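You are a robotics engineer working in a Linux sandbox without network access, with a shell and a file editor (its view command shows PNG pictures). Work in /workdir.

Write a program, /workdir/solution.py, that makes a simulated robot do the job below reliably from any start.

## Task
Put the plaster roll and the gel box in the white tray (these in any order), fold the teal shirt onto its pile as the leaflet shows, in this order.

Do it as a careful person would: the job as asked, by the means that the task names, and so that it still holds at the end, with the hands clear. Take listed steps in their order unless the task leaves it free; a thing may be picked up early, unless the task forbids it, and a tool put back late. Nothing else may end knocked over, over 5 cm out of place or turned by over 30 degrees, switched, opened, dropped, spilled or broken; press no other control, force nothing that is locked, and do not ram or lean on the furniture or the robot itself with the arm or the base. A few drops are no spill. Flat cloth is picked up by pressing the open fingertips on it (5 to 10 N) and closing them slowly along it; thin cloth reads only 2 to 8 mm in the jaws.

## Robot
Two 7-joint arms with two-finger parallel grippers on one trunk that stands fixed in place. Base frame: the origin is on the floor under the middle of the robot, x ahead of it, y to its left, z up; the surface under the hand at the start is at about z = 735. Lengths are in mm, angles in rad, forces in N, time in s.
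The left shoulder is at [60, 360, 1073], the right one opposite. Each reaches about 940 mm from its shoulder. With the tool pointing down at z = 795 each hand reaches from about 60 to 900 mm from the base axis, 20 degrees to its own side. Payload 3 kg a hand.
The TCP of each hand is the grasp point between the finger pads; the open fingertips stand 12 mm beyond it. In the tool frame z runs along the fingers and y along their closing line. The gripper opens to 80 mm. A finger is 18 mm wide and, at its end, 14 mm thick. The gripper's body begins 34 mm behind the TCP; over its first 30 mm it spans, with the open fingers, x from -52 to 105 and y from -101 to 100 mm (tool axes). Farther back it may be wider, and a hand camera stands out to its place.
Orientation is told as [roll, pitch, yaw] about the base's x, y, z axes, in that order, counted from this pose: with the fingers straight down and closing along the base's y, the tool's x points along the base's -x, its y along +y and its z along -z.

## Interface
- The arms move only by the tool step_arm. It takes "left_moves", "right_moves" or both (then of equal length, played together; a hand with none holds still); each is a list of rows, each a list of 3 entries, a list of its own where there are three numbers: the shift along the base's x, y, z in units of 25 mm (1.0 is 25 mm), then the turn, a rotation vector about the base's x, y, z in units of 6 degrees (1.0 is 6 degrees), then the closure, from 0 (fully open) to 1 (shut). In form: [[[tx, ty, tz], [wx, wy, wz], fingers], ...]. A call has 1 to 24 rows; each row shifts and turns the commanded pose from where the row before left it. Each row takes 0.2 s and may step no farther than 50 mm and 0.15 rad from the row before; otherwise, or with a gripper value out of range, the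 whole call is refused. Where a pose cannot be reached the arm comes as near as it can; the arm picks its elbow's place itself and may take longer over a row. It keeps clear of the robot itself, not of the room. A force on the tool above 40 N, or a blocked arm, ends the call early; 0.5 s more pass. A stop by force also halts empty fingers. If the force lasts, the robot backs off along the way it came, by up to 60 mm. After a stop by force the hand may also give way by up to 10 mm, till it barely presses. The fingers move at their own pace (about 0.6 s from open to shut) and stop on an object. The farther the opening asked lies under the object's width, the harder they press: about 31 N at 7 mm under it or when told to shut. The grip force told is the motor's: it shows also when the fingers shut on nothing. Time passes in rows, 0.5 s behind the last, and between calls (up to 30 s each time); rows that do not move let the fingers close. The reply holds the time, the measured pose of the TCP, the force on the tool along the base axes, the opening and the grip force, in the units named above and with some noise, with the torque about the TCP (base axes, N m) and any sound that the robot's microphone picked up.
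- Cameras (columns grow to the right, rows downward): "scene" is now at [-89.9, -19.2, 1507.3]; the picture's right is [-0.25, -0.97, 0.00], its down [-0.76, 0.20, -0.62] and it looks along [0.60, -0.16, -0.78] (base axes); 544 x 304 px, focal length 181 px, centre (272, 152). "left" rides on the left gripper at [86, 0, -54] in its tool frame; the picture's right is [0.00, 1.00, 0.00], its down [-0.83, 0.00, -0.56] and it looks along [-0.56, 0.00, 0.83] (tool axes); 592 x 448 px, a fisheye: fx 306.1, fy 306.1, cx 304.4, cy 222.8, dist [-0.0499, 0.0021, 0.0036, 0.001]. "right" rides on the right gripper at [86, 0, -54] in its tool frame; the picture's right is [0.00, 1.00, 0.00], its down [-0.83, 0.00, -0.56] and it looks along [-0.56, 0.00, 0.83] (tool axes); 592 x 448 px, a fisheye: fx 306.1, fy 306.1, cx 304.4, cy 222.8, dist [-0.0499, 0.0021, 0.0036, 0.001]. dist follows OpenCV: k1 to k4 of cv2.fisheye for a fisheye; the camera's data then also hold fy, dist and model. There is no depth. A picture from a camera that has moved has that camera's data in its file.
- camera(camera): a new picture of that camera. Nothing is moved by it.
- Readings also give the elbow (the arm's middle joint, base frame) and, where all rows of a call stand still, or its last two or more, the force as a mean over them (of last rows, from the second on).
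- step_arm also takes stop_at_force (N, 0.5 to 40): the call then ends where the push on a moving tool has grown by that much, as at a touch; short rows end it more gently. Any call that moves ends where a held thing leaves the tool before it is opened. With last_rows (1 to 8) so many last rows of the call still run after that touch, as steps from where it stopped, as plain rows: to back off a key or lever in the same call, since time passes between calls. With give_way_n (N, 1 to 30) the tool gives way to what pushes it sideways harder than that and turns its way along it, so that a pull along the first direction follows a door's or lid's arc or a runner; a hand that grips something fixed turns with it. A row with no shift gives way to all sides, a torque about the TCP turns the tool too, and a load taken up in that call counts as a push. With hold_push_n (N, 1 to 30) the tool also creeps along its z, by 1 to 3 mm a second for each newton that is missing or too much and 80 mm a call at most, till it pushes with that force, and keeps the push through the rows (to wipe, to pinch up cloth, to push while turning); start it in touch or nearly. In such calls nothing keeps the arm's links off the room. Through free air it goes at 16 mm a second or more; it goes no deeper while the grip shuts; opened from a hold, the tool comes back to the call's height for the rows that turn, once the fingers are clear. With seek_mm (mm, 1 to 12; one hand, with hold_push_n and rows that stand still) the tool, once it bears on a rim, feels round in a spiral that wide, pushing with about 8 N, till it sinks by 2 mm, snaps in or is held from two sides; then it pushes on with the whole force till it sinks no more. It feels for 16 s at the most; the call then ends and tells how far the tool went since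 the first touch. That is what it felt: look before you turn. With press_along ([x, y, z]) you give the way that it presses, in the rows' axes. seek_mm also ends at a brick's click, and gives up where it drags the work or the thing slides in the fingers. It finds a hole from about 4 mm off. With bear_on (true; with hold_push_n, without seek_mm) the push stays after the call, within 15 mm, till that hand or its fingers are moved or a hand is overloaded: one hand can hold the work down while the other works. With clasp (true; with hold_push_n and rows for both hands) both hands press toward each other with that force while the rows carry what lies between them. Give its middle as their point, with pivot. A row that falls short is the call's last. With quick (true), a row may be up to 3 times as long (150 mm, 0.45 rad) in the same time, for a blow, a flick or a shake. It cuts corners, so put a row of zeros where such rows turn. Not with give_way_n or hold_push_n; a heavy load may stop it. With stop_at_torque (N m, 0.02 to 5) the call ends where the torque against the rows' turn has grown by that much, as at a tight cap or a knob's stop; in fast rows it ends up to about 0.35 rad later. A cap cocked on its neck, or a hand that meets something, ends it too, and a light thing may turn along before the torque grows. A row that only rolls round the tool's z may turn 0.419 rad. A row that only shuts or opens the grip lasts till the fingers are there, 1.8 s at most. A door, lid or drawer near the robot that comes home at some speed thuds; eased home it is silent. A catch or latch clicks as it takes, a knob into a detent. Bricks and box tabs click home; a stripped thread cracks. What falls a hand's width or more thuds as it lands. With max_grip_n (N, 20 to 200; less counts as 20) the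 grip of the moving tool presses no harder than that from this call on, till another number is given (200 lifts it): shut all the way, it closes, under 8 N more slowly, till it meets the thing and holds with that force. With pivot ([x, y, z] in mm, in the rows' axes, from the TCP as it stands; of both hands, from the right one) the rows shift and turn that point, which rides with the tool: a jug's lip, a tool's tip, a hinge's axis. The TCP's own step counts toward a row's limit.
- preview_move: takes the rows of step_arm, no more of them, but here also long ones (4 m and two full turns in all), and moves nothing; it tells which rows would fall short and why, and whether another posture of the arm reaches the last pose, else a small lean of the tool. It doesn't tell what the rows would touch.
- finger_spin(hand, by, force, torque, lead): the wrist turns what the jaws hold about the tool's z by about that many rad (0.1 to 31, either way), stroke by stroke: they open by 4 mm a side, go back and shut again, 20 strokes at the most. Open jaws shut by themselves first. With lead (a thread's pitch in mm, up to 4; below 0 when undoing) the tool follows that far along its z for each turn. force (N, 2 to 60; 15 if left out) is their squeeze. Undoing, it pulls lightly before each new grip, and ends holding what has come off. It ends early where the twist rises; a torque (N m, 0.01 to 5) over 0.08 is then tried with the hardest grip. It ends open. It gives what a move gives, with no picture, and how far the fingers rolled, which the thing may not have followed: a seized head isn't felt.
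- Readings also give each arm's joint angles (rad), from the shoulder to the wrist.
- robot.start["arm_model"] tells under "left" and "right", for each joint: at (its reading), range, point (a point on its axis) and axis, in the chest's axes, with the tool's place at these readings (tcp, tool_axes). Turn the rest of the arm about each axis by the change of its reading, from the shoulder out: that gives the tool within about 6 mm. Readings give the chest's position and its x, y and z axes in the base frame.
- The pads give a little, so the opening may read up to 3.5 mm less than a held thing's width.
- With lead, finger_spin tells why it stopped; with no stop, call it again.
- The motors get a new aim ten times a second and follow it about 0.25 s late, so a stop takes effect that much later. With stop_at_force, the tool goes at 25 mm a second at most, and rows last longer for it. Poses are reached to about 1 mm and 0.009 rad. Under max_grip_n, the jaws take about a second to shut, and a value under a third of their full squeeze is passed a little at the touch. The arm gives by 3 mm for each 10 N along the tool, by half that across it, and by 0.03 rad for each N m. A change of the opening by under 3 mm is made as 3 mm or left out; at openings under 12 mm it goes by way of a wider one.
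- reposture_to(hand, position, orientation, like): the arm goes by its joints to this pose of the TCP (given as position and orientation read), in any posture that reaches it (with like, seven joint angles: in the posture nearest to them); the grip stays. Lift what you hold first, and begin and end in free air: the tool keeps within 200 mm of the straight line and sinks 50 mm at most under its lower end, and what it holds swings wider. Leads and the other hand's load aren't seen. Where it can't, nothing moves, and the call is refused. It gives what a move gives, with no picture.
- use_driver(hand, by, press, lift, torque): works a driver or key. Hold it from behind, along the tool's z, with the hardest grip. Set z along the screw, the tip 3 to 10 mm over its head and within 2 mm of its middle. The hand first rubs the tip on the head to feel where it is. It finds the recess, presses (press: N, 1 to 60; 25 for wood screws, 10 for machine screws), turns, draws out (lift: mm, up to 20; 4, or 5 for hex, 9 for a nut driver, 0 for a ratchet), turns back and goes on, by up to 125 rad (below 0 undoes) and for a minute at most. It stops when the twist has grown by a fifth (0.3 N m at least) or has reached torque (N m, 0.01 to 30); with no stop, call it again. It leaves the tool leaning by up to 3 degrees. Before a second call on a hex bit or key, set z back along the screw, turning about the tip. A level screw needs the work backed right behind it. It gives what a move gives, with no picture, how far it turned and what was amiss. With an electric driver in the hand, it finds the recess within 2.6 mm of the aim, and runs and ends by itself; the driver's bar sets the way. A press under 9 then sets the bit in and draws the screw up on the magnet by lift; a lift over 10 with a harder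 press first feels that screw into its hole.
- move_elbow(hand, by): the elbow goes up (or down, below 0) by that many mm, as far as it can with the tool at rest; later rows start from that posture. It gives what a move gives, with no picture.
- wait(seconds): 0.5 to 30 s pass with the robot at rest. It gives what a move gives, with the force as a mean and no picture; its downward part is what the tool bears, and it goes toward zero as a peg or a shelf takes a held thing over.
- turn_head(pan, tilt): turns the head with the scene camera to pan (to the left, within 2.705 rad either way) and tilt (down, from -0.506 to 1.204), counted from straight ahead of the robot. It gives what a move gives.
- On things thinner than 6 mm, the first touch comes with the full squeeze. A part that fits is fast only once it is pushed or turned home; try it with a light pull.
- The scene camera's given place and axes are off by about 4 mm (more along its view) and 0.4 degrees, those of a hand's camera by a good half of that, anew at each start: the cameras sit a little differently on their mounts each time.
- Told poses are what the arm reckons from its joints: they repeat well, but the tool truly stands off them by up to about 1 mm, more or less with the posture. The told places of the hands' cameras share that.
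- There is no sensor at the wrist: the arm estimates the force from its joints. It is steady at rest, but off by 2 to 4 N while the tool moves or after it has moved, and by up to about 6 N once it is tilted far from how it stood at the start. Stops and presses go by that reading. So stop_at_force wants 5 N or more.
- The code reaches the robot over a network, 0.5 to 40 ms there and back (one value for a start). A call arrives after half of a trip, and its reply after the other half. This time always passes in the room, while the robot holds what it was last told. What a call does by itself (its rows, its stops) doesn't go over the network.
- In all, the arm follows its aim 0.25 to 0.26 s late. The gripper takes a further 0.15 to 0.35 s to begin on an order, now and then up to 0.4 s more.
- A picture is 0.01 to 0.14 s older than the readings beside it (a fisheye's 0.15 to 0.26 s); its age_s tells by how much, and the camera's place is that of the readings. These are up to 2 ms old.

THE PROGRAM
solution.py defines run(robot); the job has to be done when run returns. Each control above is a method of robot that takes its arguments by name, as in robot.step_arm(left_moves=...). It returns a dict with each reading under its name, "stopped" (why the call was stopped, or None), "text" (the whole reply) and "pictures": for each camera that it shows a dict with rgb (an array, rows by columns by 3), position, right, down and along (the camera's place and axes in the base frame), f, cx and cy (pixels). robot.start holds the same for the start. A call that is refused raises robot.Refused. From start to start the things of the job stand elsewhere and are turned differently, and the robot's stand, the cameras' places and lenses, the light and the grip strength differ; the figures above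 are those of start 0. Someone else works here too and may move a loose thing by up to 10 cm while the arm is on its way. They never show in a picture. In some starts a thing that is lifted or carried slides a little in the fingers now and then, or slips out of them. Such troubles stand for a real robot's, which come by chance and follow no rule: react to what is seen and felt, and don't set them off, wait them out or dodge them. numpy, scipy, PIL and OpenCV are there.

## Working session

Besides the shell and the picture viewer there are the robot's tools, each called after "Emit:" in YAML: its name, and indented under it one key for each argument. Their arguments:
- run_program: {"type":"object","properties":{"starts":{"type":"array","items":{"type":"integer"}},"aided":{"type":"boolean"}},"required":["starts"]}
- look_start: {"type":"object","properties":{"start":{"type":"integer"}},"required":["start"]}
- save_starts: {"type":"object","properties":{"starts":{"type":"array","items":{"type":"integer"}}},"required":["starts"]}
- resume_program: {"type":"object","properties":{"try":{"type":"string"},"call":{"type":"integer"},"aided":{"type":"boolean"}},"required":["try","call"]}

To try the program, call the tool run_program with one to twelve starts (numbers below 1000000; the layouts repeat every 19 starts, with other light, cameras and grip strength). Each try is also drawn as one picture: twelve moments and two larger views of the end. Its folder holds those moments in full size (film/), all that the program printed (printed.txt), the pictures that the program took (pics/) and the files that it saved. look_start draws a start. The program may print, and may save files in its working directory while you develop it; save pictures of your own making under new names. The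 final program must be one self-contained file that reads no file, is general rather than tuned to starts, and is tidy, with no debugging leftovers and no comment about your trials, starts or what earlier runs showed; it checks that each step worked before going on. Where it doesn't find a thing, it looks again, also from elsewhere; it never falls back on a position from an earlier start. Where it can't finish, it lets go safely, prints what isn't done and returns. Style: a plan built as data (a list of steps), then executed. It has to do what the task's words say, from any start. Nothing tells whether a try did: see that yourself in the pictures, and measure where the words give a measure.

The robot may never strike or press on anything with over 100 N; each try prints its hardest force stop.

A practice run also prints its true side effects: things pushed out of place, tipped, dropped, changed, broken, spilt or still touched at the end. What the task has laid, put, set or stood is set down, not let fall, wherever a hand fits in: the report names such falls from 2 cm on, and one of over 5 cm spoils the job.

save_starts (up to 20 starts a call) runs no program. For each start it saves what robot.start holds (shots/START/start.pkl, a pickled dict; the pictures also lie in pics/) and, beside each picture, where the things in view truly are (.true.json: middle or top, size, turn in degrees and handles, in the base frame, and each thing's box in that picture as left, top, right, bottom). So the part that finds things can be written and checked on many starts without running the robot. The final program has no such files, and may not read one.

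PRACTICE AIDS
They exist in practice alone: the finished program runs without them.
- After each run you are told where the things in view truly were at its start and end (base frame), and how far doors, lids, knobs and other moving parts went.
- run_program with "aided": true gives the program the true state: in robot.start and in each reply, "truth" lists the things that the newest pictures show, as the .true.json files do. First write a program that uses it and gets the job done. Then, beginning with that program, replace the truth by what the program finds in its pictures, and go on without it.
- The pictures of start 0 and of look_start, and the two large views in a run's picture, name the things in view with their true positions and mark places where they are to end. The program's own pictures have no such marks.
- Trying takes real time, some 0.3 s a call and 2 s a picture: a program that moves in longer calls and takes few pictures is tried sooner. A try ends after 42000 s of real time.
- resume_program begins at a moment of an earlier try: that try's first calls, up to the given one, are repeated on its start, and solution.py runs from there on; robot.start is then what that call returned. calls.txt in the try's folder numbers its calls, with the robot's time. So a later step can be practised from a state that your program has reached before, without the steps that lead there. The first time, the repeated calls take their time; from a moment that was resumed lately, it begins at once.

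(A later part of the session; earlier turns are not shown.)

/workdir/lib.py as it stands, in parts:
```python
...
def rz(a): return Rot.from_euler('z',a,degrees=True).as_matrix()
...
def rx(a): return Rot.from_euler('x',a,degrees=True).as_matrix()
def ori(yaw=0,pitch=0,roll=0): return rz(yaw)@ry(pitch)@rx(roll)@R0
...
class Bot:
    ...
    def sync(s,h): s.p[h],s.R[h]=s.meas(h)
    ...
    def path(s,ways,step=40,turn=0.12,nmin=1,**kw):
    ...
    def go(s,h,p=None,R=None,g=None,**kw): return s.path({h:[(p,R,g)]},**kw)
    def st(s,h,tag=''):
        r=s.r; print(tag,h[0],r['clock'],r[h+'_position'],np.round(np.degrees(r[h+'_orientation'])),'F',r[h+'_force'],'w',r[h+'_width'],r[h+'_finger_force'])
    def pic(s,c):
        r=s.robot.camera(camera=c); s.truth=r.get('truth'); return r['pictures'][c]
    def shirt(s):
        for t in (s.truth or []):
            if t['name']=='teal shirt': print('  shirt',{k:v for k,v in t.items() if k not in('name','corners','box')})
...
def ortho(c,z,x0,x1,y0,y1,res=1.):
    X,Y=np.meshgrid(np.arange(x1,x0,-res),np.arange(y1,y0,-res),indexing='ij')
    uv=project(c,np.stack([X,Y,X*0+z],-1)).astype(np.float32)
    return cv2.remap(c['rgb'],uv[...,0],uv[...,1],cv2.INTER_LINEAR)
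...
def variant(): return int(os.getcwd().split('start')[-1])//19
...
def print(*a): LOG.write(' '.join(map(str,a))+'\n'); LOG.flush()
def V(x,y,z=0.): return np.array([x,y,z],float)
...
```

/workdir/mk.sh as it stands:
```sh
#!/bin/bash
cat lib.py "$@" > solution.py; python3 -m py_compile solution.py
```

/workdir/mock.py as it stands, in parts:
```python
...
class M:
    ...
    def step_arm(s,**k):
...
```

Emit:
run_program:
  starts: [0,19,38,57,76,95,114,133,152,171,190,209]
  aided: true

```text
start 0: the program ran to its end; ended at 31 s after 20 calls; force stops 1, the hardest at 40 N; side effects: none; picture: runs/007_start0/film.png
truly, at the start (base frame, mm): plaster roll middle [738.0, 117.0, 747.0], turned 5.0 degrees; shirt tray top [575.0, 210.0, 739.0], turned -83.0 degrees; gel box middle [467.0, 51.0, 748.0], turned -35.0 degrees; teal shirt middle [661.0, -200.0, 737.0], its own corners (two of the hem, then the upper outer ends) [[429.0, -367.0, 737.0], [430.0, -34.0, 737.0], [776.0, 52.0, 738.0], [776.0, -453.0, 738.0]], the middle of its top edge [864.0, -200.0, 737.0], 100% lying open; white tray middle [575.0, 210.0, 750.0], turned -83.0 degrees; red tape gun middle [589.0, 404.0, 764.0], turned 10.0 degrees; folded teal shirt middle [596.0, -560.0, 766.0], turned -97.0 degrees; folded teal shirt middle [593.0, -574.0, 745.0], turned -99.0 degrees
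truly, at the end (base frame, mm): plaster roll middle [738.0, 117.0, 747.0], turned 5.0 degrees; shirt tray top [575.0, 210.0, 739.0], turned -83.0 degrees; gel box middle [467.0, 51.0, 748.0], turned -35.0 degrees; teal shirt middle [663.0, -149.0, 740.0], its own corners (two of the hem, then the upper outer ends) [[500.0, -355.0, 739.0], [417.0, -45.0, 737.0], [750.0, 84.0, 737.0], [774.0, -166.0, 750.0]], the middle of its top edge [864.0, -154.0, 737.0], 80% lying open; white tray middle [575.0, 210.0, 750.0], turned -83.0 degrees; red tape gun middle [589.0, 404.0, 764.0], turned 10.0 degrees

start 19: the program ran to its end; ended at 27 s after 20 calls; force stops 1, the hardest at 40 N; side effects: none; picture: runs/007_start19/film.png
truly, at the start (base frame, mm): plaster roll middle [738.0, 117.0, 747.0], turned 5.0 degrees; shirt tray top [575.0, 210.0, 739.0], turned -83.0 degrees; gel box middle [467.0, 51.0, 748.0], turned -35.0 degrees; teal shirt middle [661.0, -200.0, 737.0], its own corners (two of the hem, then the upper outer ends) [[429.0, -367.0, 737.0], [430.0, -34.0, 737.0], [776.0, 52.0, 738.0], [776.0, -453.0, 738.0]], the middle of its top edge [864.0, -200.0, 737.0], 100% lying open; white tray middle [575.0, 210.0, 750.0], turned -83.0 degrees; red tape gun middle [589.0, 404.0, 764.0], turned 10.0 degrees
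truly, at the end (base frame, mm): plaster roll middle [738.0, 117.0, 747.0], turned 5.0 degrees; shirt tray top [575.0, 210.0, 739.0], turned -83.0 degrees; gel box middle [467.0, 51.0, 748.0], turned -35.0 degrees; teal shirt middle [657.0, -158.0, 740.0], its own corners (two of the hem, then the upper outer ends) [[489.0, -367.0, 739.0], [415.0, -45.0, 737.0], [757.0, 68.0, 737.0], [771.0, -153.0, 755.0]], the middle of its top edge [852.0, -167.0, 737.0], 80% lying open; white tray middle [575.0, 210.0, 750.0], turned -83.0 degrees; red tape gun middle [589.0, 404.0, 764.0], turned 10.0 degrees

start 38: the program ran to its end; ended at 27 s after 20 calls; force stops 0; side effects: none; picture: runs/007_start38/film.png
truly, at the start (base frame, mm): plaster roll middle [738.0, 117.0, 747.0], turned 5.0 degrees; shirt tray top [575.0, 210.0, 739.0], turned -83.0 degrees; gel box middle [467.0, 51.0, 748.0], turned -35.0 degrees; teal shirt middle [661.0, -200.0, 737.0], its own corners (two of the hem, then the upper outer ends) [[429.0, -367.0, 737.0], [430.0, -34.0, 737.0], [776.0, 52.0, 738.0], [776.0, -453.0, 738.0]], the middle of its top edge [864.0, -200.0, 737.0], 100% lying open; white tray middle [575.0, 210.0, 750.0], turned -83.0 degrees; red tape gun middle [589.0, 404.0, 764.0], turned 10.0 degrees; folded teal shirt middle [596.0, -560.0, 766.0], turned -97.0 degrees; folded teal shirt middle [593.0, -574.0, 745.0], turned -99.0 degrees
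truly, at the end (base frame, mm): plaster roll middle [738.0, 117.0, 747.0], turned 5.0 degrees; shirt tray top [575.0, 210.0, 739.0], turned -83.0 degrees; gel box middle [467.0, 51.0, 748.0], turned -35.0 degrees; teal shirt middle [661.0, -157.0, 740.0], its own corners (two of the hem, then the upper outer ends) [[496.0, -353.0, 738.0], [421.0, -40.0, 737.0], [761.0, 74.0, 737.0], [706.0, -251.0, 759.0]], the middle of its top edge [863.0, -170.0, 737.0], 80% lying open; white tray middle [575.0, 210.0, 750.0], turned -83.0 degrees; red tape gun middle [589.0, 404.0, 764.0], turned 10.0 degrees

start 57: the program ran to its end; ended at 28 s after 20 calls; force stops 0; side effects: none; picture: runs/007_start57/film.png
truly, at the start (base frame, mm): plaster roll middle [738.0, 117.0, 747.0], turned 5.0 degrees; shirt tray top [575.0, 210.0, 739.0], turned -83.0 degrees; gel box middle [467.0, 51.0, 748.0], turned -35.0 degrees; teal shirt middle [661.0, -200.0, 737.0], its own corners (two of the hem, then the upper outer ends) [[429.0, -367.0, 737.0], [430.0, -34.0, 737.0], [776.0, 52.0, 738.0], [776.0, -453.0, 738.0]], the middle of its top edge [864.0, -200.0, 737.0], 100% lying open; white tray middle [575.0, 210.0, 750.0], turned -83.0 degrees; folded teal shirt middle [596.0, -560.0, 766.0], turned -97.0 degrees; folded teal shirt middle [593.0, -574.0, 745.0], turned -99.0 degrees; red tape gun middle [589.0, 404.0, 764.0], turned 10.0 degrees
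truly, at the end (base frame, mm): plaster roll middle [738.0, 117.0, 747.0], turned 5.0 degrees; shirt tray top [575.0, 210.0, 739.0], turned -83.0 degrees; gel box middle [467.0, 51.0, 748.0], turned -35.0 degrees; teal shirt middle [655.0, -187.0, 738.0], its own corners (two of the hem, then the upper outer ends) [[416.0, -273.0, 739.0], [443.0, -6.0, 737.0], [789.0, 49.0, 737.0], [735.0, -443.0, 736.0]], the middle of its top edge [854.0, -210.0, 737.0], 97% lying open; white tray middle [575.0, 210.0, 750.0], turned -83.0 degrees; red tape gun middle [589.0, 404.0, 764.0], turned 10.0 degrees

start 76: the program ran to its end; ended at 31 s after 20 calls; force stops 1, the hardest at 40 N; side effects: none; picture: runs/007_start76/film.png
truly, at the start (base frame, mm): plaster roll middle [738.0, 117.0, 747.0], turned 5.0 degrees; shirt tray top [575.0, 210.0, 739.0], turned -83.0 degrees; gel box middle [467.0, 51.0, 748.0], turned -35.0 degrees; teal shirt middle [661.0, -200.0, 737.0], its own corners (two of the hem, then the upper outer ends) [[429.0, -367.0, 737.0], [430.0, -34.0, 737.0], [776.0, 52.0, 738.0], [776.0, -453.0, 738.0]], the middle of its top edge [864.0, -200.0, 737.0], 100% lying open; white tray middle [575.0, 210.0, 750.0], turned -83.0 degrees; red tape gun middle [589.0, 404.0, 764.0], turned 10.0 degrees; folded teal shirt middle [596.0, -560.0, 766.0], turned -97.0 degrees; folded teal shirt middle [593.0, -574.0, 745.0], turned -99.0 degrees
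truly, at the end (base frame, mm): plaster roll middle [738.0, 117.0, 747.0], turned 5.0 degrees; shirt tray top [575.0, 210.0, 739.0], turned -83.0 degrees; gel box middle [467.0, 51.0, 748.0], turned -35.0 degrees; teal shirt middle [663.0, -148.0, 740.0], its own corners (two of the hem, then the upper outer ends) [[477.0, -302.0, 750.0], [426.0, -31.0, 737.0], [759.0, 80.0, 736.0], [767.0, -216.0, 747.0]], the middle of its top edge [865.0, -165.0, 737.0], 78% lying open; white tray middle [575.0, 210.0, 750.0], turned -83.0 degrees; red tape gun middle [589.0, 404.0, 764.0], turned 10.0 degrees

start 95: the program ran to its end; ended at 28 s after 20 calls; force stops 1, the hardest at 40 N; side effects: none; picture: runs/007_start95/film.png
truly, at the start (base frame, mm): plaster roll middle [738.0, 117.0, 747.0], turned 5.0 degrees; shirt tray top [575.0, 210.0, 739.0], turned -83.0 degrees; gel box middle [467.0, 51.0, 748.0], turned -35.0 degrees; teal shirt middle [661.0, -200.0, 737.0], its own corners (two of the hem, then the upper outer ends) [[429.0, -367.0, 737.0], [430.0, -34.0, 737.0], [776.0, 52.0, 738.0], [776.0, -453.0, 738.0]], the middle of its top edge [864.0, -200.0, 737.0], 100% lying open; white tray middle [575.0, 210.0, 750.0], turned -83.0 degrees; red tape gun middle [589.0, 404.0, 764.0], turned 10.0 degrees
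truly, at the end (base frame, mm): plaster roll middle [738.0, 117.0, 747.0], turned 5.0 degrees; shirt tray top [575.0, 210.0, 739.0], turned -83.0 degrees; gel box middle [467.0, 51.0, 748.0], turned -35.0 degrees; teal shirt middle [657.0, -176.0, 740.0], its own corners (two of the hem, then the upper outer ends) [[471.0, -223.0, 752.0], [431.0, -38.0, 737.0], [776.0, 51.0, 736.0], [678.0, -366.0, 736.0]], the middle of its top edge [862.0, -201.0, 737.0], 83% lying open; white tray middle [575.0, 210.0, 750.0], turned -83.0 degrees; red tape gun middle [589.0, 404.0, 764.0], turned 10.0 degrees

start 114: the program ran to its end; ended at 19 s after 10 calls; force stops 0; side effects: none; picture: runs/007_start114/film.png
truly, at the start (base frame, mm): plaster roll middle [738.0, 117.0, 747.0], turned 5.0 degrees; shirt tray top [575.0, 210.0, 739.0], turned -83.0 degrees; gel box middle [467.0, 51.0, 748.0], turned -35.0 degrees; teal shirt middle [661.0, -200.0, 737.0], its own corners (two of the hem, then the upper outer ends) [[430.0, -367.0, 737.0], [430.0, -34.0, 737.0], [776.0, 52.0, 738.0], [776.0, -452.0, 738.0]], the middle of its top edge [864.0, -200.0, 737.0], 100% lying open; white tray middle [575.0, 210.0, 750.0], turned -83.0 degrees; red tape gun middle [589.0, 404.0, 764.0], turned 10.0 degrees; brown carton right wall middle [555.0, 610.0, 739.0], turned to 2.0 degrees (shut 90.0, open 0.0)
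truly, at the end (base frame, mm): plaster roll middle [738.0, 117.0, 747.0], turned 5.0 degrees; shirt tray top [575.0, 210.0, 739.0], turned -83.0 degrees; gel box middle [467.0, 51.0, 748.0], turned -35.0 degrees; teal shirt middle [650.0, -189.0, 739.0], its own corners (two of the hem, then the upper outer ends) [[426.0, -235.0, 760.0], [435.0, -17.0, 737.0], [777.0, 47.0, 737.0], [721.0, -440.0, 737.0]], the middle of its top edge [851.0, -209.0, 737.0], 93% lying open; white tray middle [575.0, 210.0, 750.0], turned -83.0 degrees; red tape gun middle [589.0, 404.0, 764.0], turned 10.0 degrees; brown carton right wall middle [555.0, 610.0, 739.0], turned to 2.0 degrees (shut 90.0, open 0.0)
truly, parts that move: brown carton right wall turns from 90 (shut) to 0 (open) degrees: 2 at the start, 2 to 2 on the way, 2 at the end

start 133: the program ran to its end; ended at 13 s after 10 calls; force stops 0; side effects: none; picture: runs/007_start133/film.png
truly, at the start (base frame, mm): plaster roll middle [738.0, 117.0, 747.0], turned 5.0 degrees; shirt tray top [575.0, 210.0, 739.0], turned -83.0 degrees; gel box middle [467.0, 51.0, 748.0], turned -35.0 degrees; teal shirt middle [661.0, -200.0, 737.0], its own corners (two of the hem, then the upper outer ends) [[429.0, -367.0, 737.0], [430.0, -34.0, 737.0], [776.0, 52.0, 738.0], [776.0, -453.0, 738.0]], the middle of its top edge [864.0, -200.0, 737.0], 100% lying open; red tape gun middle [589.0, 404.0, 764.0], turned 10.0 degrees; white tray middle [575.0, 210.0, 750.0], turned -83.0 degrees; folded teal shirt middle [596.0, -560.0, 766.0], turned -97.0 degrees; folded teal shirt middle [593.0, -574.0, 745.0], turned -99.0 degrees
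truly, at the end (base frame, mm): plaster roll middle [738.0, 117.0, 747.0], turned 5.0 degrees; shirt tray top [575.0, 210.0, 739.0], turned -83.0 degrees; gel box middle [467.0, 51.0, 748.0], turned -35.0 degrees; teal shirt middle [651.0, -194.0, 738.0], its own corners (two of the hem, then the upper outer ends) [[430.0, -259.0, 745.0], [429.0, -27.0, 737.0], [778.0, 47.0, 737.0], [736.0, -449.0, 737.0]], the middle of its top edge [853.0, -209.0, 737.0], 98% lying open; red tape gun middle [589.0, 404.0, 764.0], turned 10.0 degrees; white tray middle [575.0, 210.0, 750.0], turned -83.0 degrees

start 152: the program ran to its end; ended at 13 s after 10 calls; force stops 0; side effects: none; picture: runs/007_start152/film.png
truly, at the start (base frame, mm): plaster roll middle [738.0, 117.0, 747.0], turned 5.0 degrees; shirt tray top [575.0, 210.0, 739.0], turned -83.0 degrees; gel box middle [467.0, 51.0, 748.0], turned -35.0 degrees; teal shirt middle [661.0, -200.0, 737.0], its own corners (two of the hem, then the upper outer ends) [[429.0, -367.0, 737.0], [430.0, -34.0, 737.0], [776.0, 52.0, 738.0], [776.0, -453.0, 738.0]], the middle of its top edge [864.0, -200.0, 737.0], 100% lying open; red tape gun middle [589.0, 404.0, 764.0], turned 10.0 degrees; white tray middle [575.0, 210.0, 750.0], turned -83.0 degrees; folded teal shirt middle [596.0, -560.0, 766.0], turned -97.0 degrees; folded teal shirt middle [593.0, -574.0, 745.0], turned -99.0 degrees; brown carton right wall middle [555.0, 610.0, 739.0], turned to 2.0 degrees (shut 90.0, open 0.0); brown carton right top flap middle [638.0, 610.0, 739.0], turned to -0.0 degrees (shut 90.0, open 0.0); brown carton right bottom flap middle [473.0, 610.0, 739.0], turned to -0.0 degrees (shut 90.0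, open 0.0)
truly, at the end (base frame, mm): plaster roll middle [738.0, 117.0, 747.0], turned 5.0 degrees; shirt tray top [575.0, 210.0, 739.0], turned -83.0 degrees; gel box middle [467.0, 51.0, 748.0], turned -35.0 degrees; teal shirt middle [651.0, -185.0, 739.0], its own corners (two of the hem, then the upper outer ends) [[425.0, -218.0, 765.0], [440.0, -11.0, 737.0], [784.0, 47.0, 737.0], [712.0, -437.0, 737.0]], the middle of its top edge [852.0, -211.0, 737.0], 92% lying open; red tape gun middle [589.0, 404.0, 764.0], turned 10.0 degrees; white tray middle [575.0, 210.0, 750.0], turned -83.0 degrees; brown carton right wall middle [555.0, 610.0, 739.0], turned to 2.0 degrees (shut 90.0, open 0.0); brown carton right top flap middle [638.0, 610.0, 739.0], turned to -0.0 degrees (shut 90.0, open 0.0); brown carton right bottom flap middle [473.0, 610.0, 739.0], turned to -0.0 degrees (shut 90.0, open 0.0)
truly, parts that move: brown carton right wall turns from 90 (shut) to 0 (open) degrees: 2 at the start, 2 to 2 on the way, 2 at the end; brown carton right top flap turns from 90 (shut) to 0 (open) degrees: -0 at the start, -0 to -0 on the way, -0 at the end; brown carton right bottom flap turns from 90 (shut) to 0 (open) degrees: -0 at the start, -0 to -0 on the way, -0 at the end

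start 171: the program ran to its end; ended at 12 s after 10 calls; force stops 0; side effects: none; picture: runs/007_start171/film.png
truly, at the start (base frame, mm): plaster roll middle [738.0, 117.0, 747.0], turned 5.0 degrees; shirt tray top [575.0, 210.0, 739.0], turned -83.0 degrees; gel box middle [467.0, 51.0, 748.0], turned -35.0 degrees; teal shirt middle [661.0, -200.0, 737.0], its own corners (two of the hem, then the upper outer ends) [[429.0, -367.0, 737.0], [430.0, -34.0, 737.0], [776.0, 52.0, 738.0], [776.0, -453.0, 738.0]], the middle of its top edge [864.0, -200.0, 737.0], 100% lying open; white tray middle [575.0, 210.0, 750.0], turned -83.0 degrees; red tape gun middle [589.0, 404.0, 764.0], turned 10.0 degrees; folded teal shirt middle [596.0, -560.0, 766.0], turned -97.0 degrees; folded teal shirt middle [593.0, -574.0, 745.0], turned -99.0 degrees; brown carton right wall middle [555.0, 610.0, 739.0], turned to 2.0 degrees (shut 90.0, open 0.0); brown carton right bottom flap middle [473.0, 610.0, 739.0], turned to -0.0 degrees (shut 90.0, open 0.0); brown carton right top flap middle [638.0, 610.0, 739.0], turned to -0.0 degrees (shut 90.0, open 0.0)
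truly, at the end (base frame, mm): plaster roll middle [738.0, 117.0, 747.0], turned 5.0 degrees; shirt tray top [575.0, 210.0, 739.0], turned -83.0 degrees; gel box middle [467.0, 51.0, 748.0], turned -35.0 degrees; teal shirt middle [655.0, -179.0, 739.0], its own corners (two of the hem, then the upper outer ends) [[434.0, -255.0, 759.0], [440.0, -10.0, 737.0], [789.0, 52.0, 736.0], [711.0, -425.0, 737.0]], the middle of its top edge [857.0, -206.0, 737.0], 90% lying open; white tray middle [575.0, 210.0, 750.0], turned -83.0 degrees; red tape gun middle [589.0, 404.0, 764.0], turned 10.0 degrees; brown carton right wall middle [555.0, 610.0, 739.0], turned to 2.0 degrees (shut 90.0, open 0.0); brown carton right bottom flap middle [473.0, 610.0, 739.0], turned to -0.0 degrees (shut 90.0, open 0.0); brown carton right top flap middle [638.0, 610.0, 739.0], turned to -0.0 degrees (shut 90.0, open 0.0)
truly, parts that move: brown carton right wall turns from 90 (shut) to 0 (open) degrees: 2 at the start, 2 to 2 on the way, 2 at the end; brown carton right bottom flap turns from 90 (shut) to 0 (open) degrees: -0 at the start, -0 to -0 on the way, -0 at the end; brown carton right top flap turns from 90 (shut) to 0 (open) degrees: -0 at the start, -0 to -0 on the way, -0 at the end

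start 190: the program ran to its end; ended at 14 s after 10 calls; force stops 0; side effects: none; picture: runs/007_start190/film.png
truly, at the start (base frame, mm): plaster roll middle [738.0, 117.0, 747.0], turned 5.0 degrees; shirt tray top [575.0, 210.0, 739.0], turned -83.0 degrees; gel box middle [467.0, 51.0, 748.0], turned -35.0 degrees; teal shirt middle [661.0, -200.0, 737.0], its own corners (two of the hem, then the upper outer ends) [[429.0, -367.0, 737.0], [430.0, -34.0, 737.0], [776.0, 52.0, 738.0], [776.0, -453.0, 738.0]], the middle of its top edge [864.0, -200.0, 737.0], 100% lying open; white tray middle [575.0, 210.0, 750.0], turned -83.0 degrees; red tape gun middle [589.0, 404.0, 764.0], turned 10.0 degrees; folded teal shirt middle [596.0, -560.0, 766.0], turned -97.0 degrees; folded teal shirt middle [593.0, -574.0, 745.0], turned -99.0 degrees
truly, at the end (base frame, mm): plaster roll middle [738.0, 117.0, 747.0], turned 5.0 degrees; shirt tray top [575.0, 210.0, 739.0], turned -83.0 degrees; gel box middle [467.0, 51.0, 748.0], turned -35.0 degrees; teal shirt middle [648.0, -190.0, 739.0], its own corners (two of the hem, then the upper outer ends) [[426.0, -226.0, 756.0], [433.0, -22.0, 737.0], [774.0, 45.0, 737.0], [717.0, -440.0, 737.0]], the middle of its top edge [850.0, -211.0, 737.0], 91% lying open; white tray middle [575.0, 210.0, 750.0], turned -83.0 degrees; red tape gun middle [589.0, 404.0, 764.0], turned 10.0 degrees

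start 209: the program ran to its end; ended at 14 s after 10 calls; force stops 0; side effects: none; picture: runs/007_start209/film.png
truly, at the start (base frame, mm): plaster roll middle [738.0, 117.0, 747.0], turned 5.0 degrees; shirt tray top [575.0, 210.0, 739.0], turned -83.0 degrees; gel box middle [467.0, 51.0, 748.0], turned -35.0 degrees; teal shirt middle [661.0, -200.0, 737.0], its own corners (two of the hem, then the upper outer ends) [[430.0, -367.0, 737.0], [430.0, -34.0, 737.0], [776.0, 52.0, 738.0], [776.0, -452.0, 738.0]], the middle of its top edge [864.0, -200.0, 737.0], 100% lying open; white tray middle [575.0, 210.0, 750.0], turned -83.0 degrees; red tape gun middle [589.0, 404.0, 764.0], turned 10.0 degrees; folded teal shirt middle [596.0, -560.0, 766.0], turned -97.0 degrees; folded teal shirt middle [594.0, -574.0, 745.0], turned -99.0 degrees
truly, at the end (base frame, mm): plaster roll middle [738.0, 117.0, 747.0], turned 5.0 degrees; shirt tray top [575.0, 210.0, 739.0], turned -83.0 degrees; gel box middle [467.0, 51.0, 748.0], turned -35.0 degrees; teal shirt middle [660.0, -161.0, 741.0], its own corners (two of the hem, then the upper outer ends) [[468.0, -326.0, 742.0], [419.0, -62.0, 737.0], [761.0, 63.0, 737.0], [770.0, -136.0, 752.0]], the middle of its top edge [853.0, -184.0, 737.0], 75% lying open; white tray middle [575.0, 210.0, 750.0], turned -83.0 degrees; red tape gun middle [589.0, 404.0, 764.0], turned 10.0 degrees
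```

```bash
cd /workdir; for d in $(ls -d runs/007_* | sort -V); do echo $d $(grep -E '^shut' $d/log.txt | sed 's/.* w //' | tr '\n' ';') $(grep -E '^T|!|stopp' $d/log.txt); done; python3 osheet.py 7 'o*.png' 5 0.58
```

```text
runs/007_start0 3.4 31.4;24.5 0.1; T 949.2183244228363
runs/007_start19 5.1 3.7;4.1 0.1; T 891.7571561336517
runs/007_start38 3.7 24.7;0.0 19.8; T 946.0592772960663
runs/007_start57 5.2 6.0;0.0 20.3; T 817.9008407592773
runs/007_start76 3.5 41.3;2.3 8.3; stopped: stopped in row 11 (right hand): the force on the tool passed its limit at 40 N (the readings are from after the stop); the commanded pose is now the measured one T 1018.4961693286896
runs/007_start95 5.0 6.3;2.4 24.0; stopped: stopped in row 11 (right hand): the force on the tool passed its limit at 40 N (the readings are from after the stop); the commanded pose is now the measured one T 946.16193151474
runs/007_start114 4.1 11.1; T 807.304610490799
runs/007_start133 2.2 21.5; T 571.7046897411346
runs/007_start152 3.9 28.3; T 662.5674421787262
runs/007_start171 4.0 19.9; T 648.9639093875885
runs/007_start190 2.2 36.6; T 635.0981945991516
runs/007_start209 4.4 7.6; T 618.1324100494385
```

View /workdir/v/a.png

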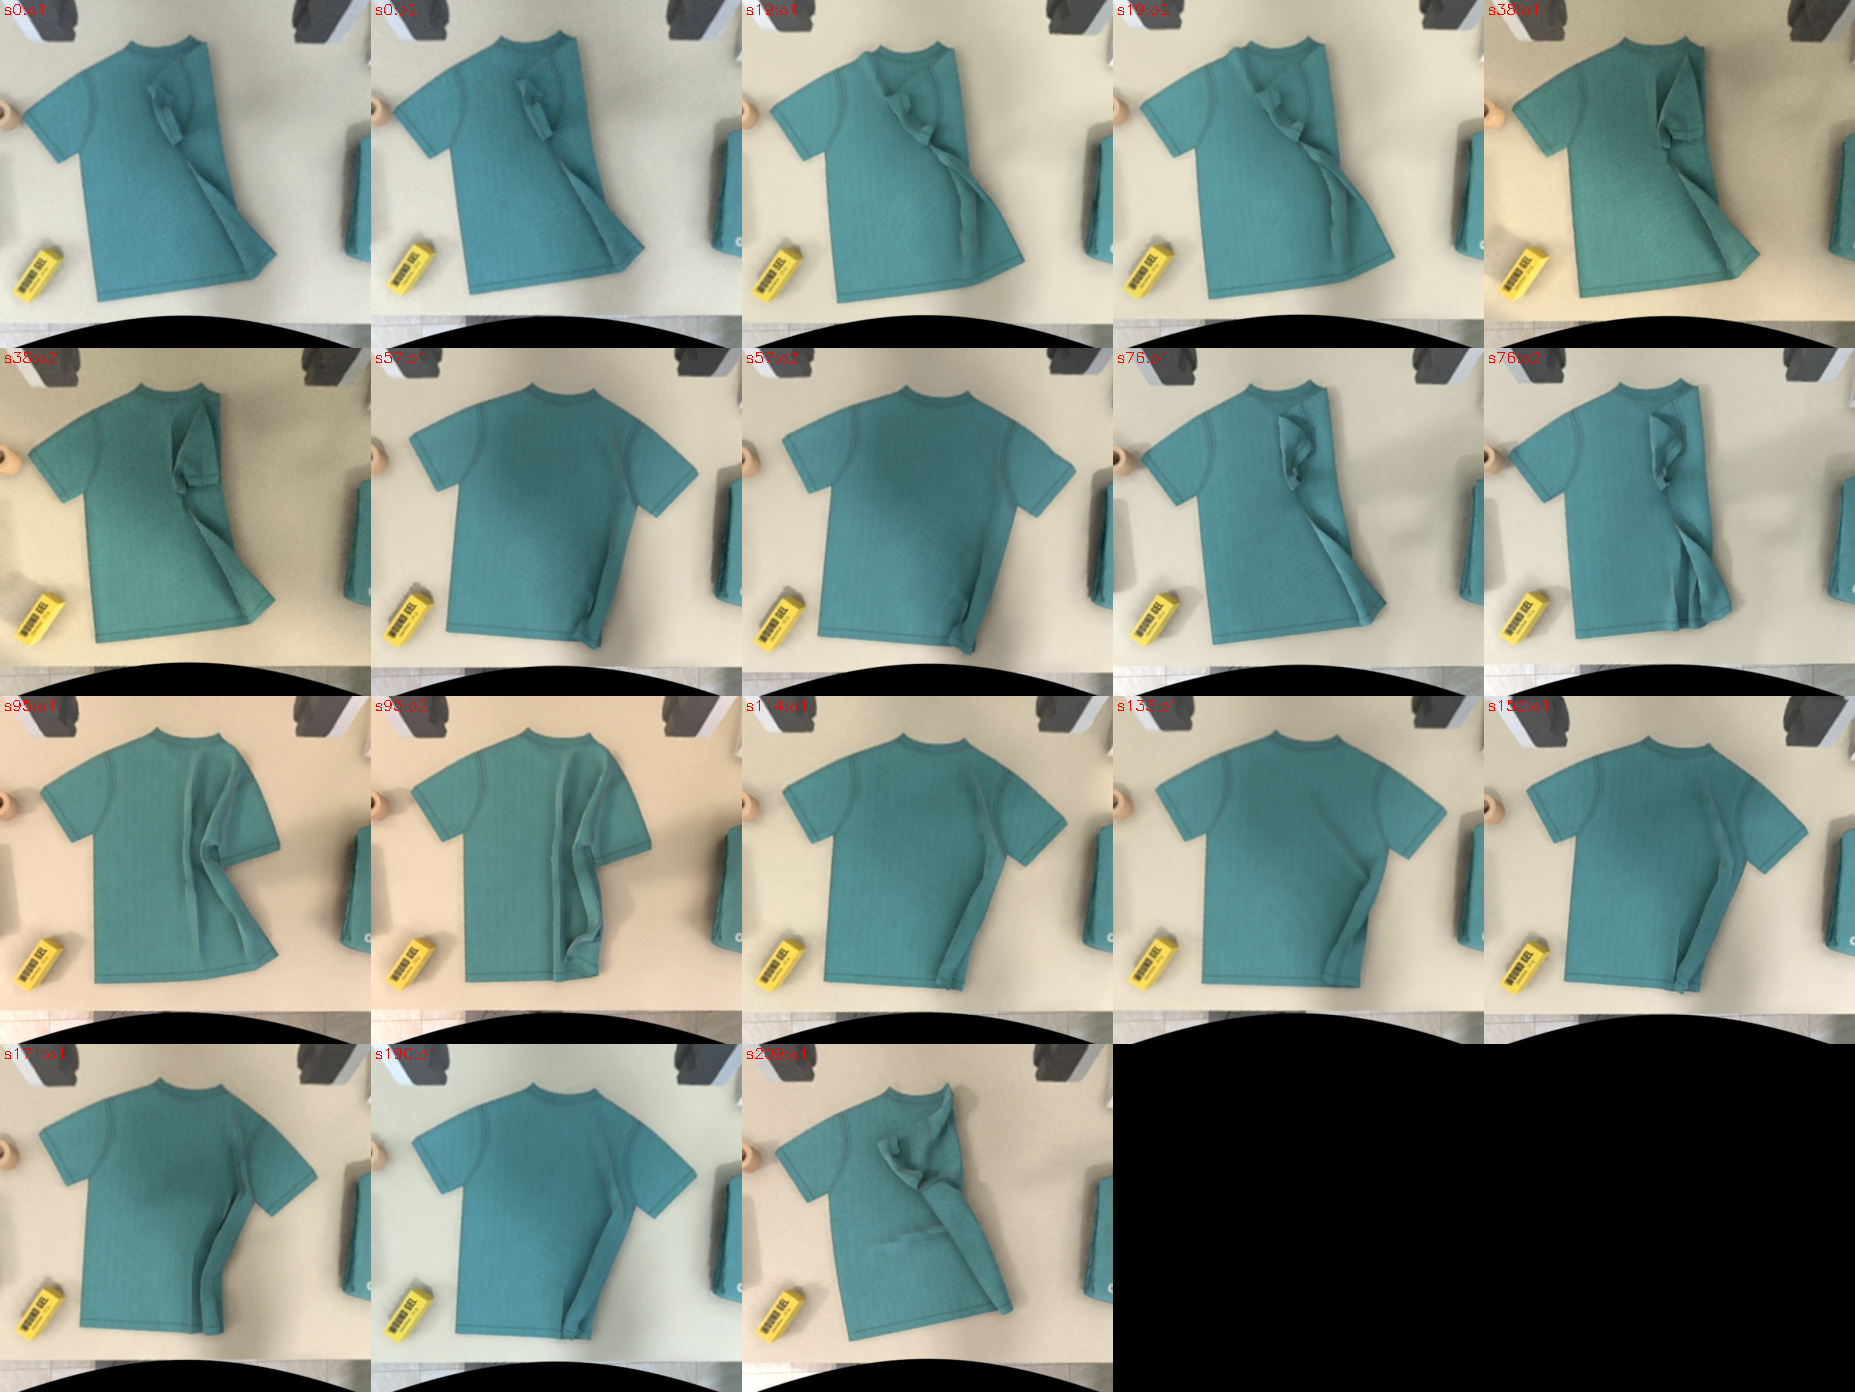

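```bash
cd /workdir
S=0,19,114,133,152,190 python3 osheet.py 7 'pics/00?_right.png' 4 1.1 110 40 470 300; grep -h shut runs/007_start{114,133,152,190}/log.txt; cat runs/007_start114/calls.txt; cat runs/007_start133/calls.txt
```

```text
shut r 12.0 [449.9, -347.6, 749.9] [-0. -0.  0.] F [-0.9, -0.7, 6.9] w 4.1 11.1
shut r 6.1 [450.8, -332.2, 749.4] [ 0. -0.  0.] F [-1.5, -2.2, 9.2] w 2.2 21.5
shut r 6.1 [451.0, -333.2, 749.4] [ 0. -0.  0.] F [2.7, -0.5, 5.6] w 3.9 28.3
shut r 7.6 [450.8, -347.5, 750.7] [ 0. -0.  0.] F [2.6, -0.6, 5.4] w 2.2 36.6
1 2.4 s step_arm
2 3.3 s step_arm
3 12.0 s step_arm
4 12.1 s camera
5 14.0 s step_arm
6 14.1 s camera
7 15.2 s step_arm
8 16.8 s step_arm
9 19.1 s step_arm
10 19.1 s camera
1 2.3 s step_arm
2 3.2 s step_arm
3 6.1 s step_arm
4 6.1 s camera
5 8.0 s step_arm
6 8.1 s camera
7 9.2 s step_arm
8 10.7 s step_arm
9 12.8 s step_arm
10 12.8 s camera
```

View /workdir/v/a.png

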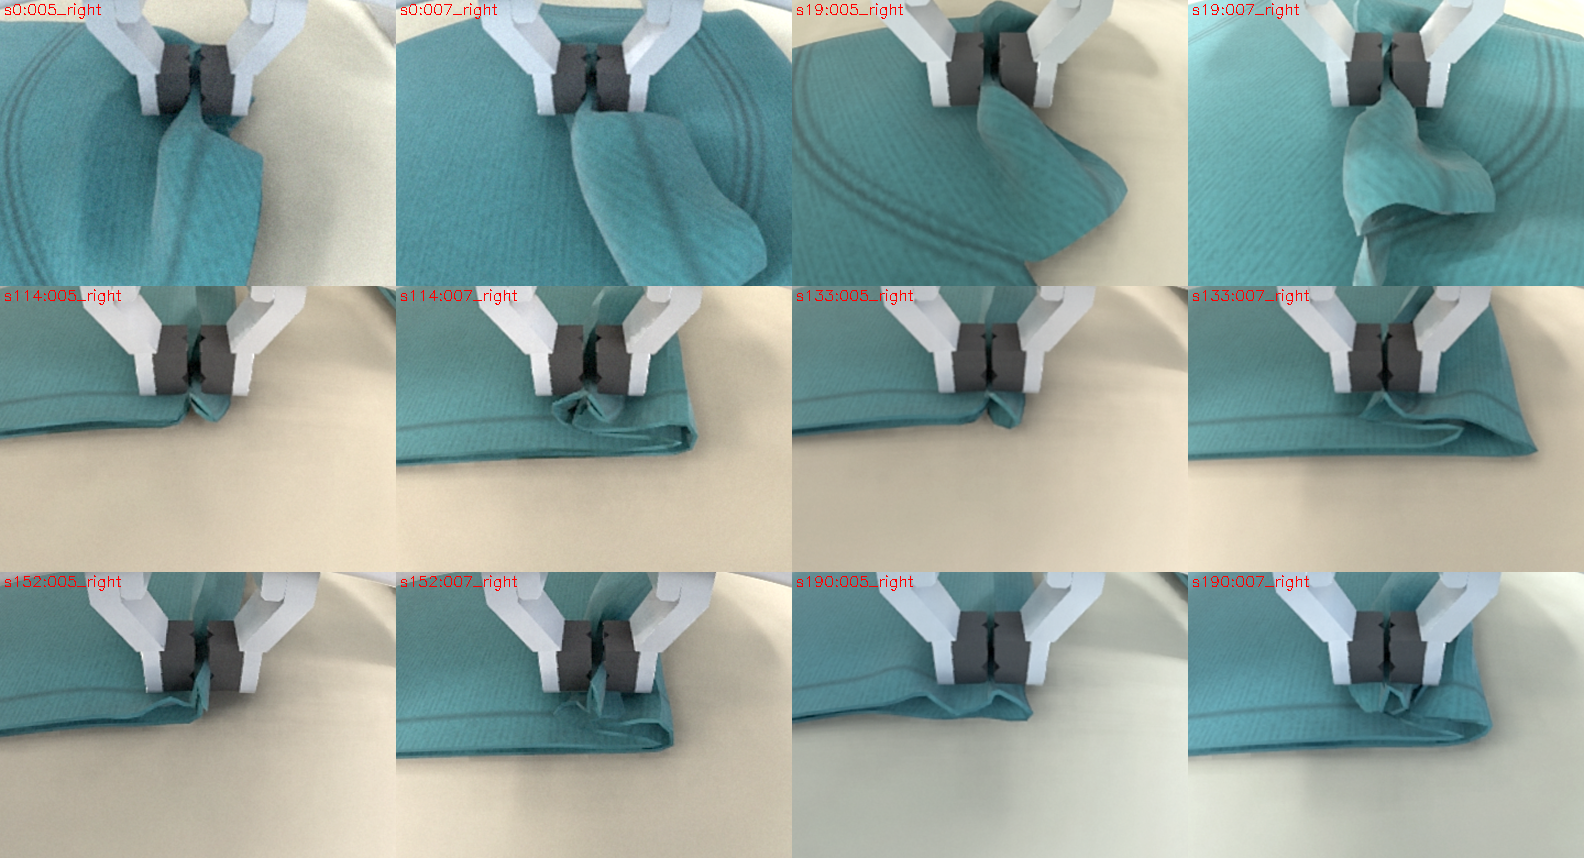

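```bash
cd /workdir
cat >> lib.py <<'E'
def rotv(v): return Rot.from_rotvec(v).as_matrix()
def pinch2(b,G,n=8,push=7,comp=1.0,z=754,lag=1,hover=785):
    "G: hand -> (centre xy, R, inward unit, w)"
    b.path({h:[(V(*c[:2],hover),R,1-w/80),(V(*c[:2],z),)] for h,(c,R,i,w) in G.items()})
    rows={}
    for h,(c,R,i,w) in G.items():
        Z=[0,0,0]
        rows[h]=[[Z,Z,1-w/80]]*3+[[((np.array(i)*(w-4)/2*comp/n if k>=lag else np.zeros(3))/25).tolist(),Z,min(1.,1-w/80*(1-(k+1)/n))] for k in range(n+lag)]+[[Z,Z,1]]
    b.r=b.robot.step_arm(**{h+'_moves':rows[h] for h in G},hold_push_n=push)
    if b.r['stopped']: print('stopped',b.r['stopped'])
    for h in G: b.sync(h); b.g[h]=1.; b.st(h,'shut')
def tip(b,h): return b.p[h]+12*b.R[h][:,2]
def arc2(b,A,n=10,k=0.85):
    "A: hand -> (end tip position, end R)"
    ways={}
    for h,(q,R) in A.items():
        p=tip(b,h); d=q-p; r=np.linalg.norm(d[:2])/2; v=Rot.from_matrix(R@b.R[h].T).as_rotvec(); ways[h]=[]
        for t in np.linspace(0,np.pi,n+1)[1:]:
            Rt=rotv(v*t/np.pi)@b.R[h]
            ways[h].append((p+d*(1-np.cos(t))/2+V(0,0,k*r*np.sin(t))-12*Rt[:,2],Rt))
    b.path(ways,step=49,turn=.149)
def top(b,h='right',c=(640,-200),z=1070,zp=742):
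    b.go(h,(c[0],c[1],z),ori(0,15),0,step=50); p=b.pic(h); b.shirt()
    b.n+=1; im=ortho(p,zp,c[0]-270,c[0]+270,c[1]-230,c[1]+290,1.); cv2.imwrite(f'o{b.n}.png',im[...,::-1])
E
cat > e.py <<'E'
def run(robot):
    b=Bot(robot); k=variant(); t=time.time(); H=V(380,-100)
    (w,depth)=[(40,34),(32,28),(32,33)][k%3]
    roll,zr=[(0,746),(0,768),(28,757),(33,775)][k//3]
    sl=k%2
    ch=H+V(22,-(165-depth+w/2)); ih=V(0,1)
    if sl: yaw=-31; i=rz(yaw)@V(0,1); cs=H+V(303,-236)+i*(depth-w/2); ws=w
    else: yaw=0; i=V(0,1); ws=34; cs=H+V(333,-232)
    b.path({'right':[(cs+V(0,0,900),ori(yaw))],'left':[(ch+V(0,100,900),ori())]},step=50)
    pinch2(b,{'right':(cs,ori(yaw),i,ws),'left':(ch,ori(),ih,w)}); b.pic('left'); b.pic('right')
    A={}
    for h,m,y in(('right',cs+i*ws/2,yaw),('left',ch+ih*w/2,0)):
        L=(H[1]-94)-m[1]; dz=zr-738
        A[h]=(V(m[0],H[1]-94+np.sqrt(max(L*L-dz*dz*.7,100))-12,zr),rx(-roll)@ori(-y))
    arc2(b,A); b.pic('left'); b.pic('right')
    b.path({h:[(None,None,0.65)] for h in A},nmin=2)
    b.path({h:[(b.p[h]-45*b.R[h][:,2]+V(0,10,5),)] for h in A},step=20); b.pic('left'); b.pic('right')
    b.path({'left':[(V(400,150,1000),ori())],'right':[(V(600,-150,950),ori())]},step=50)
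    top(b,c=(600,-100))
    print('T',time.time()-t)
E
./mk.sh e.py; python3 mock.py 13 32 51 222
cat > logs.sh <<'E'
#!/bin/bash
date; for d in $(ls -d runs/$(printf %03d $1)_* | sort -V); do echo ${d#*_} $(grep -E '^shut' $d/log.txt | sed 's/.* w //;s/ .*//' | tr '\n' ';') $(grep -oE "top_z': [0-9]+" $d/log.txt | cut -c9- | tr '\n' ' ') $(grep -E '^T|!|stopp|^#' $d/log.txt | cut -c1-${2:-150}); done
E
chmod +x logs.sh
```

```text
13 ok 15s; 32 ok 15s; 51 ok 15s; 222 ok 15s; 
```

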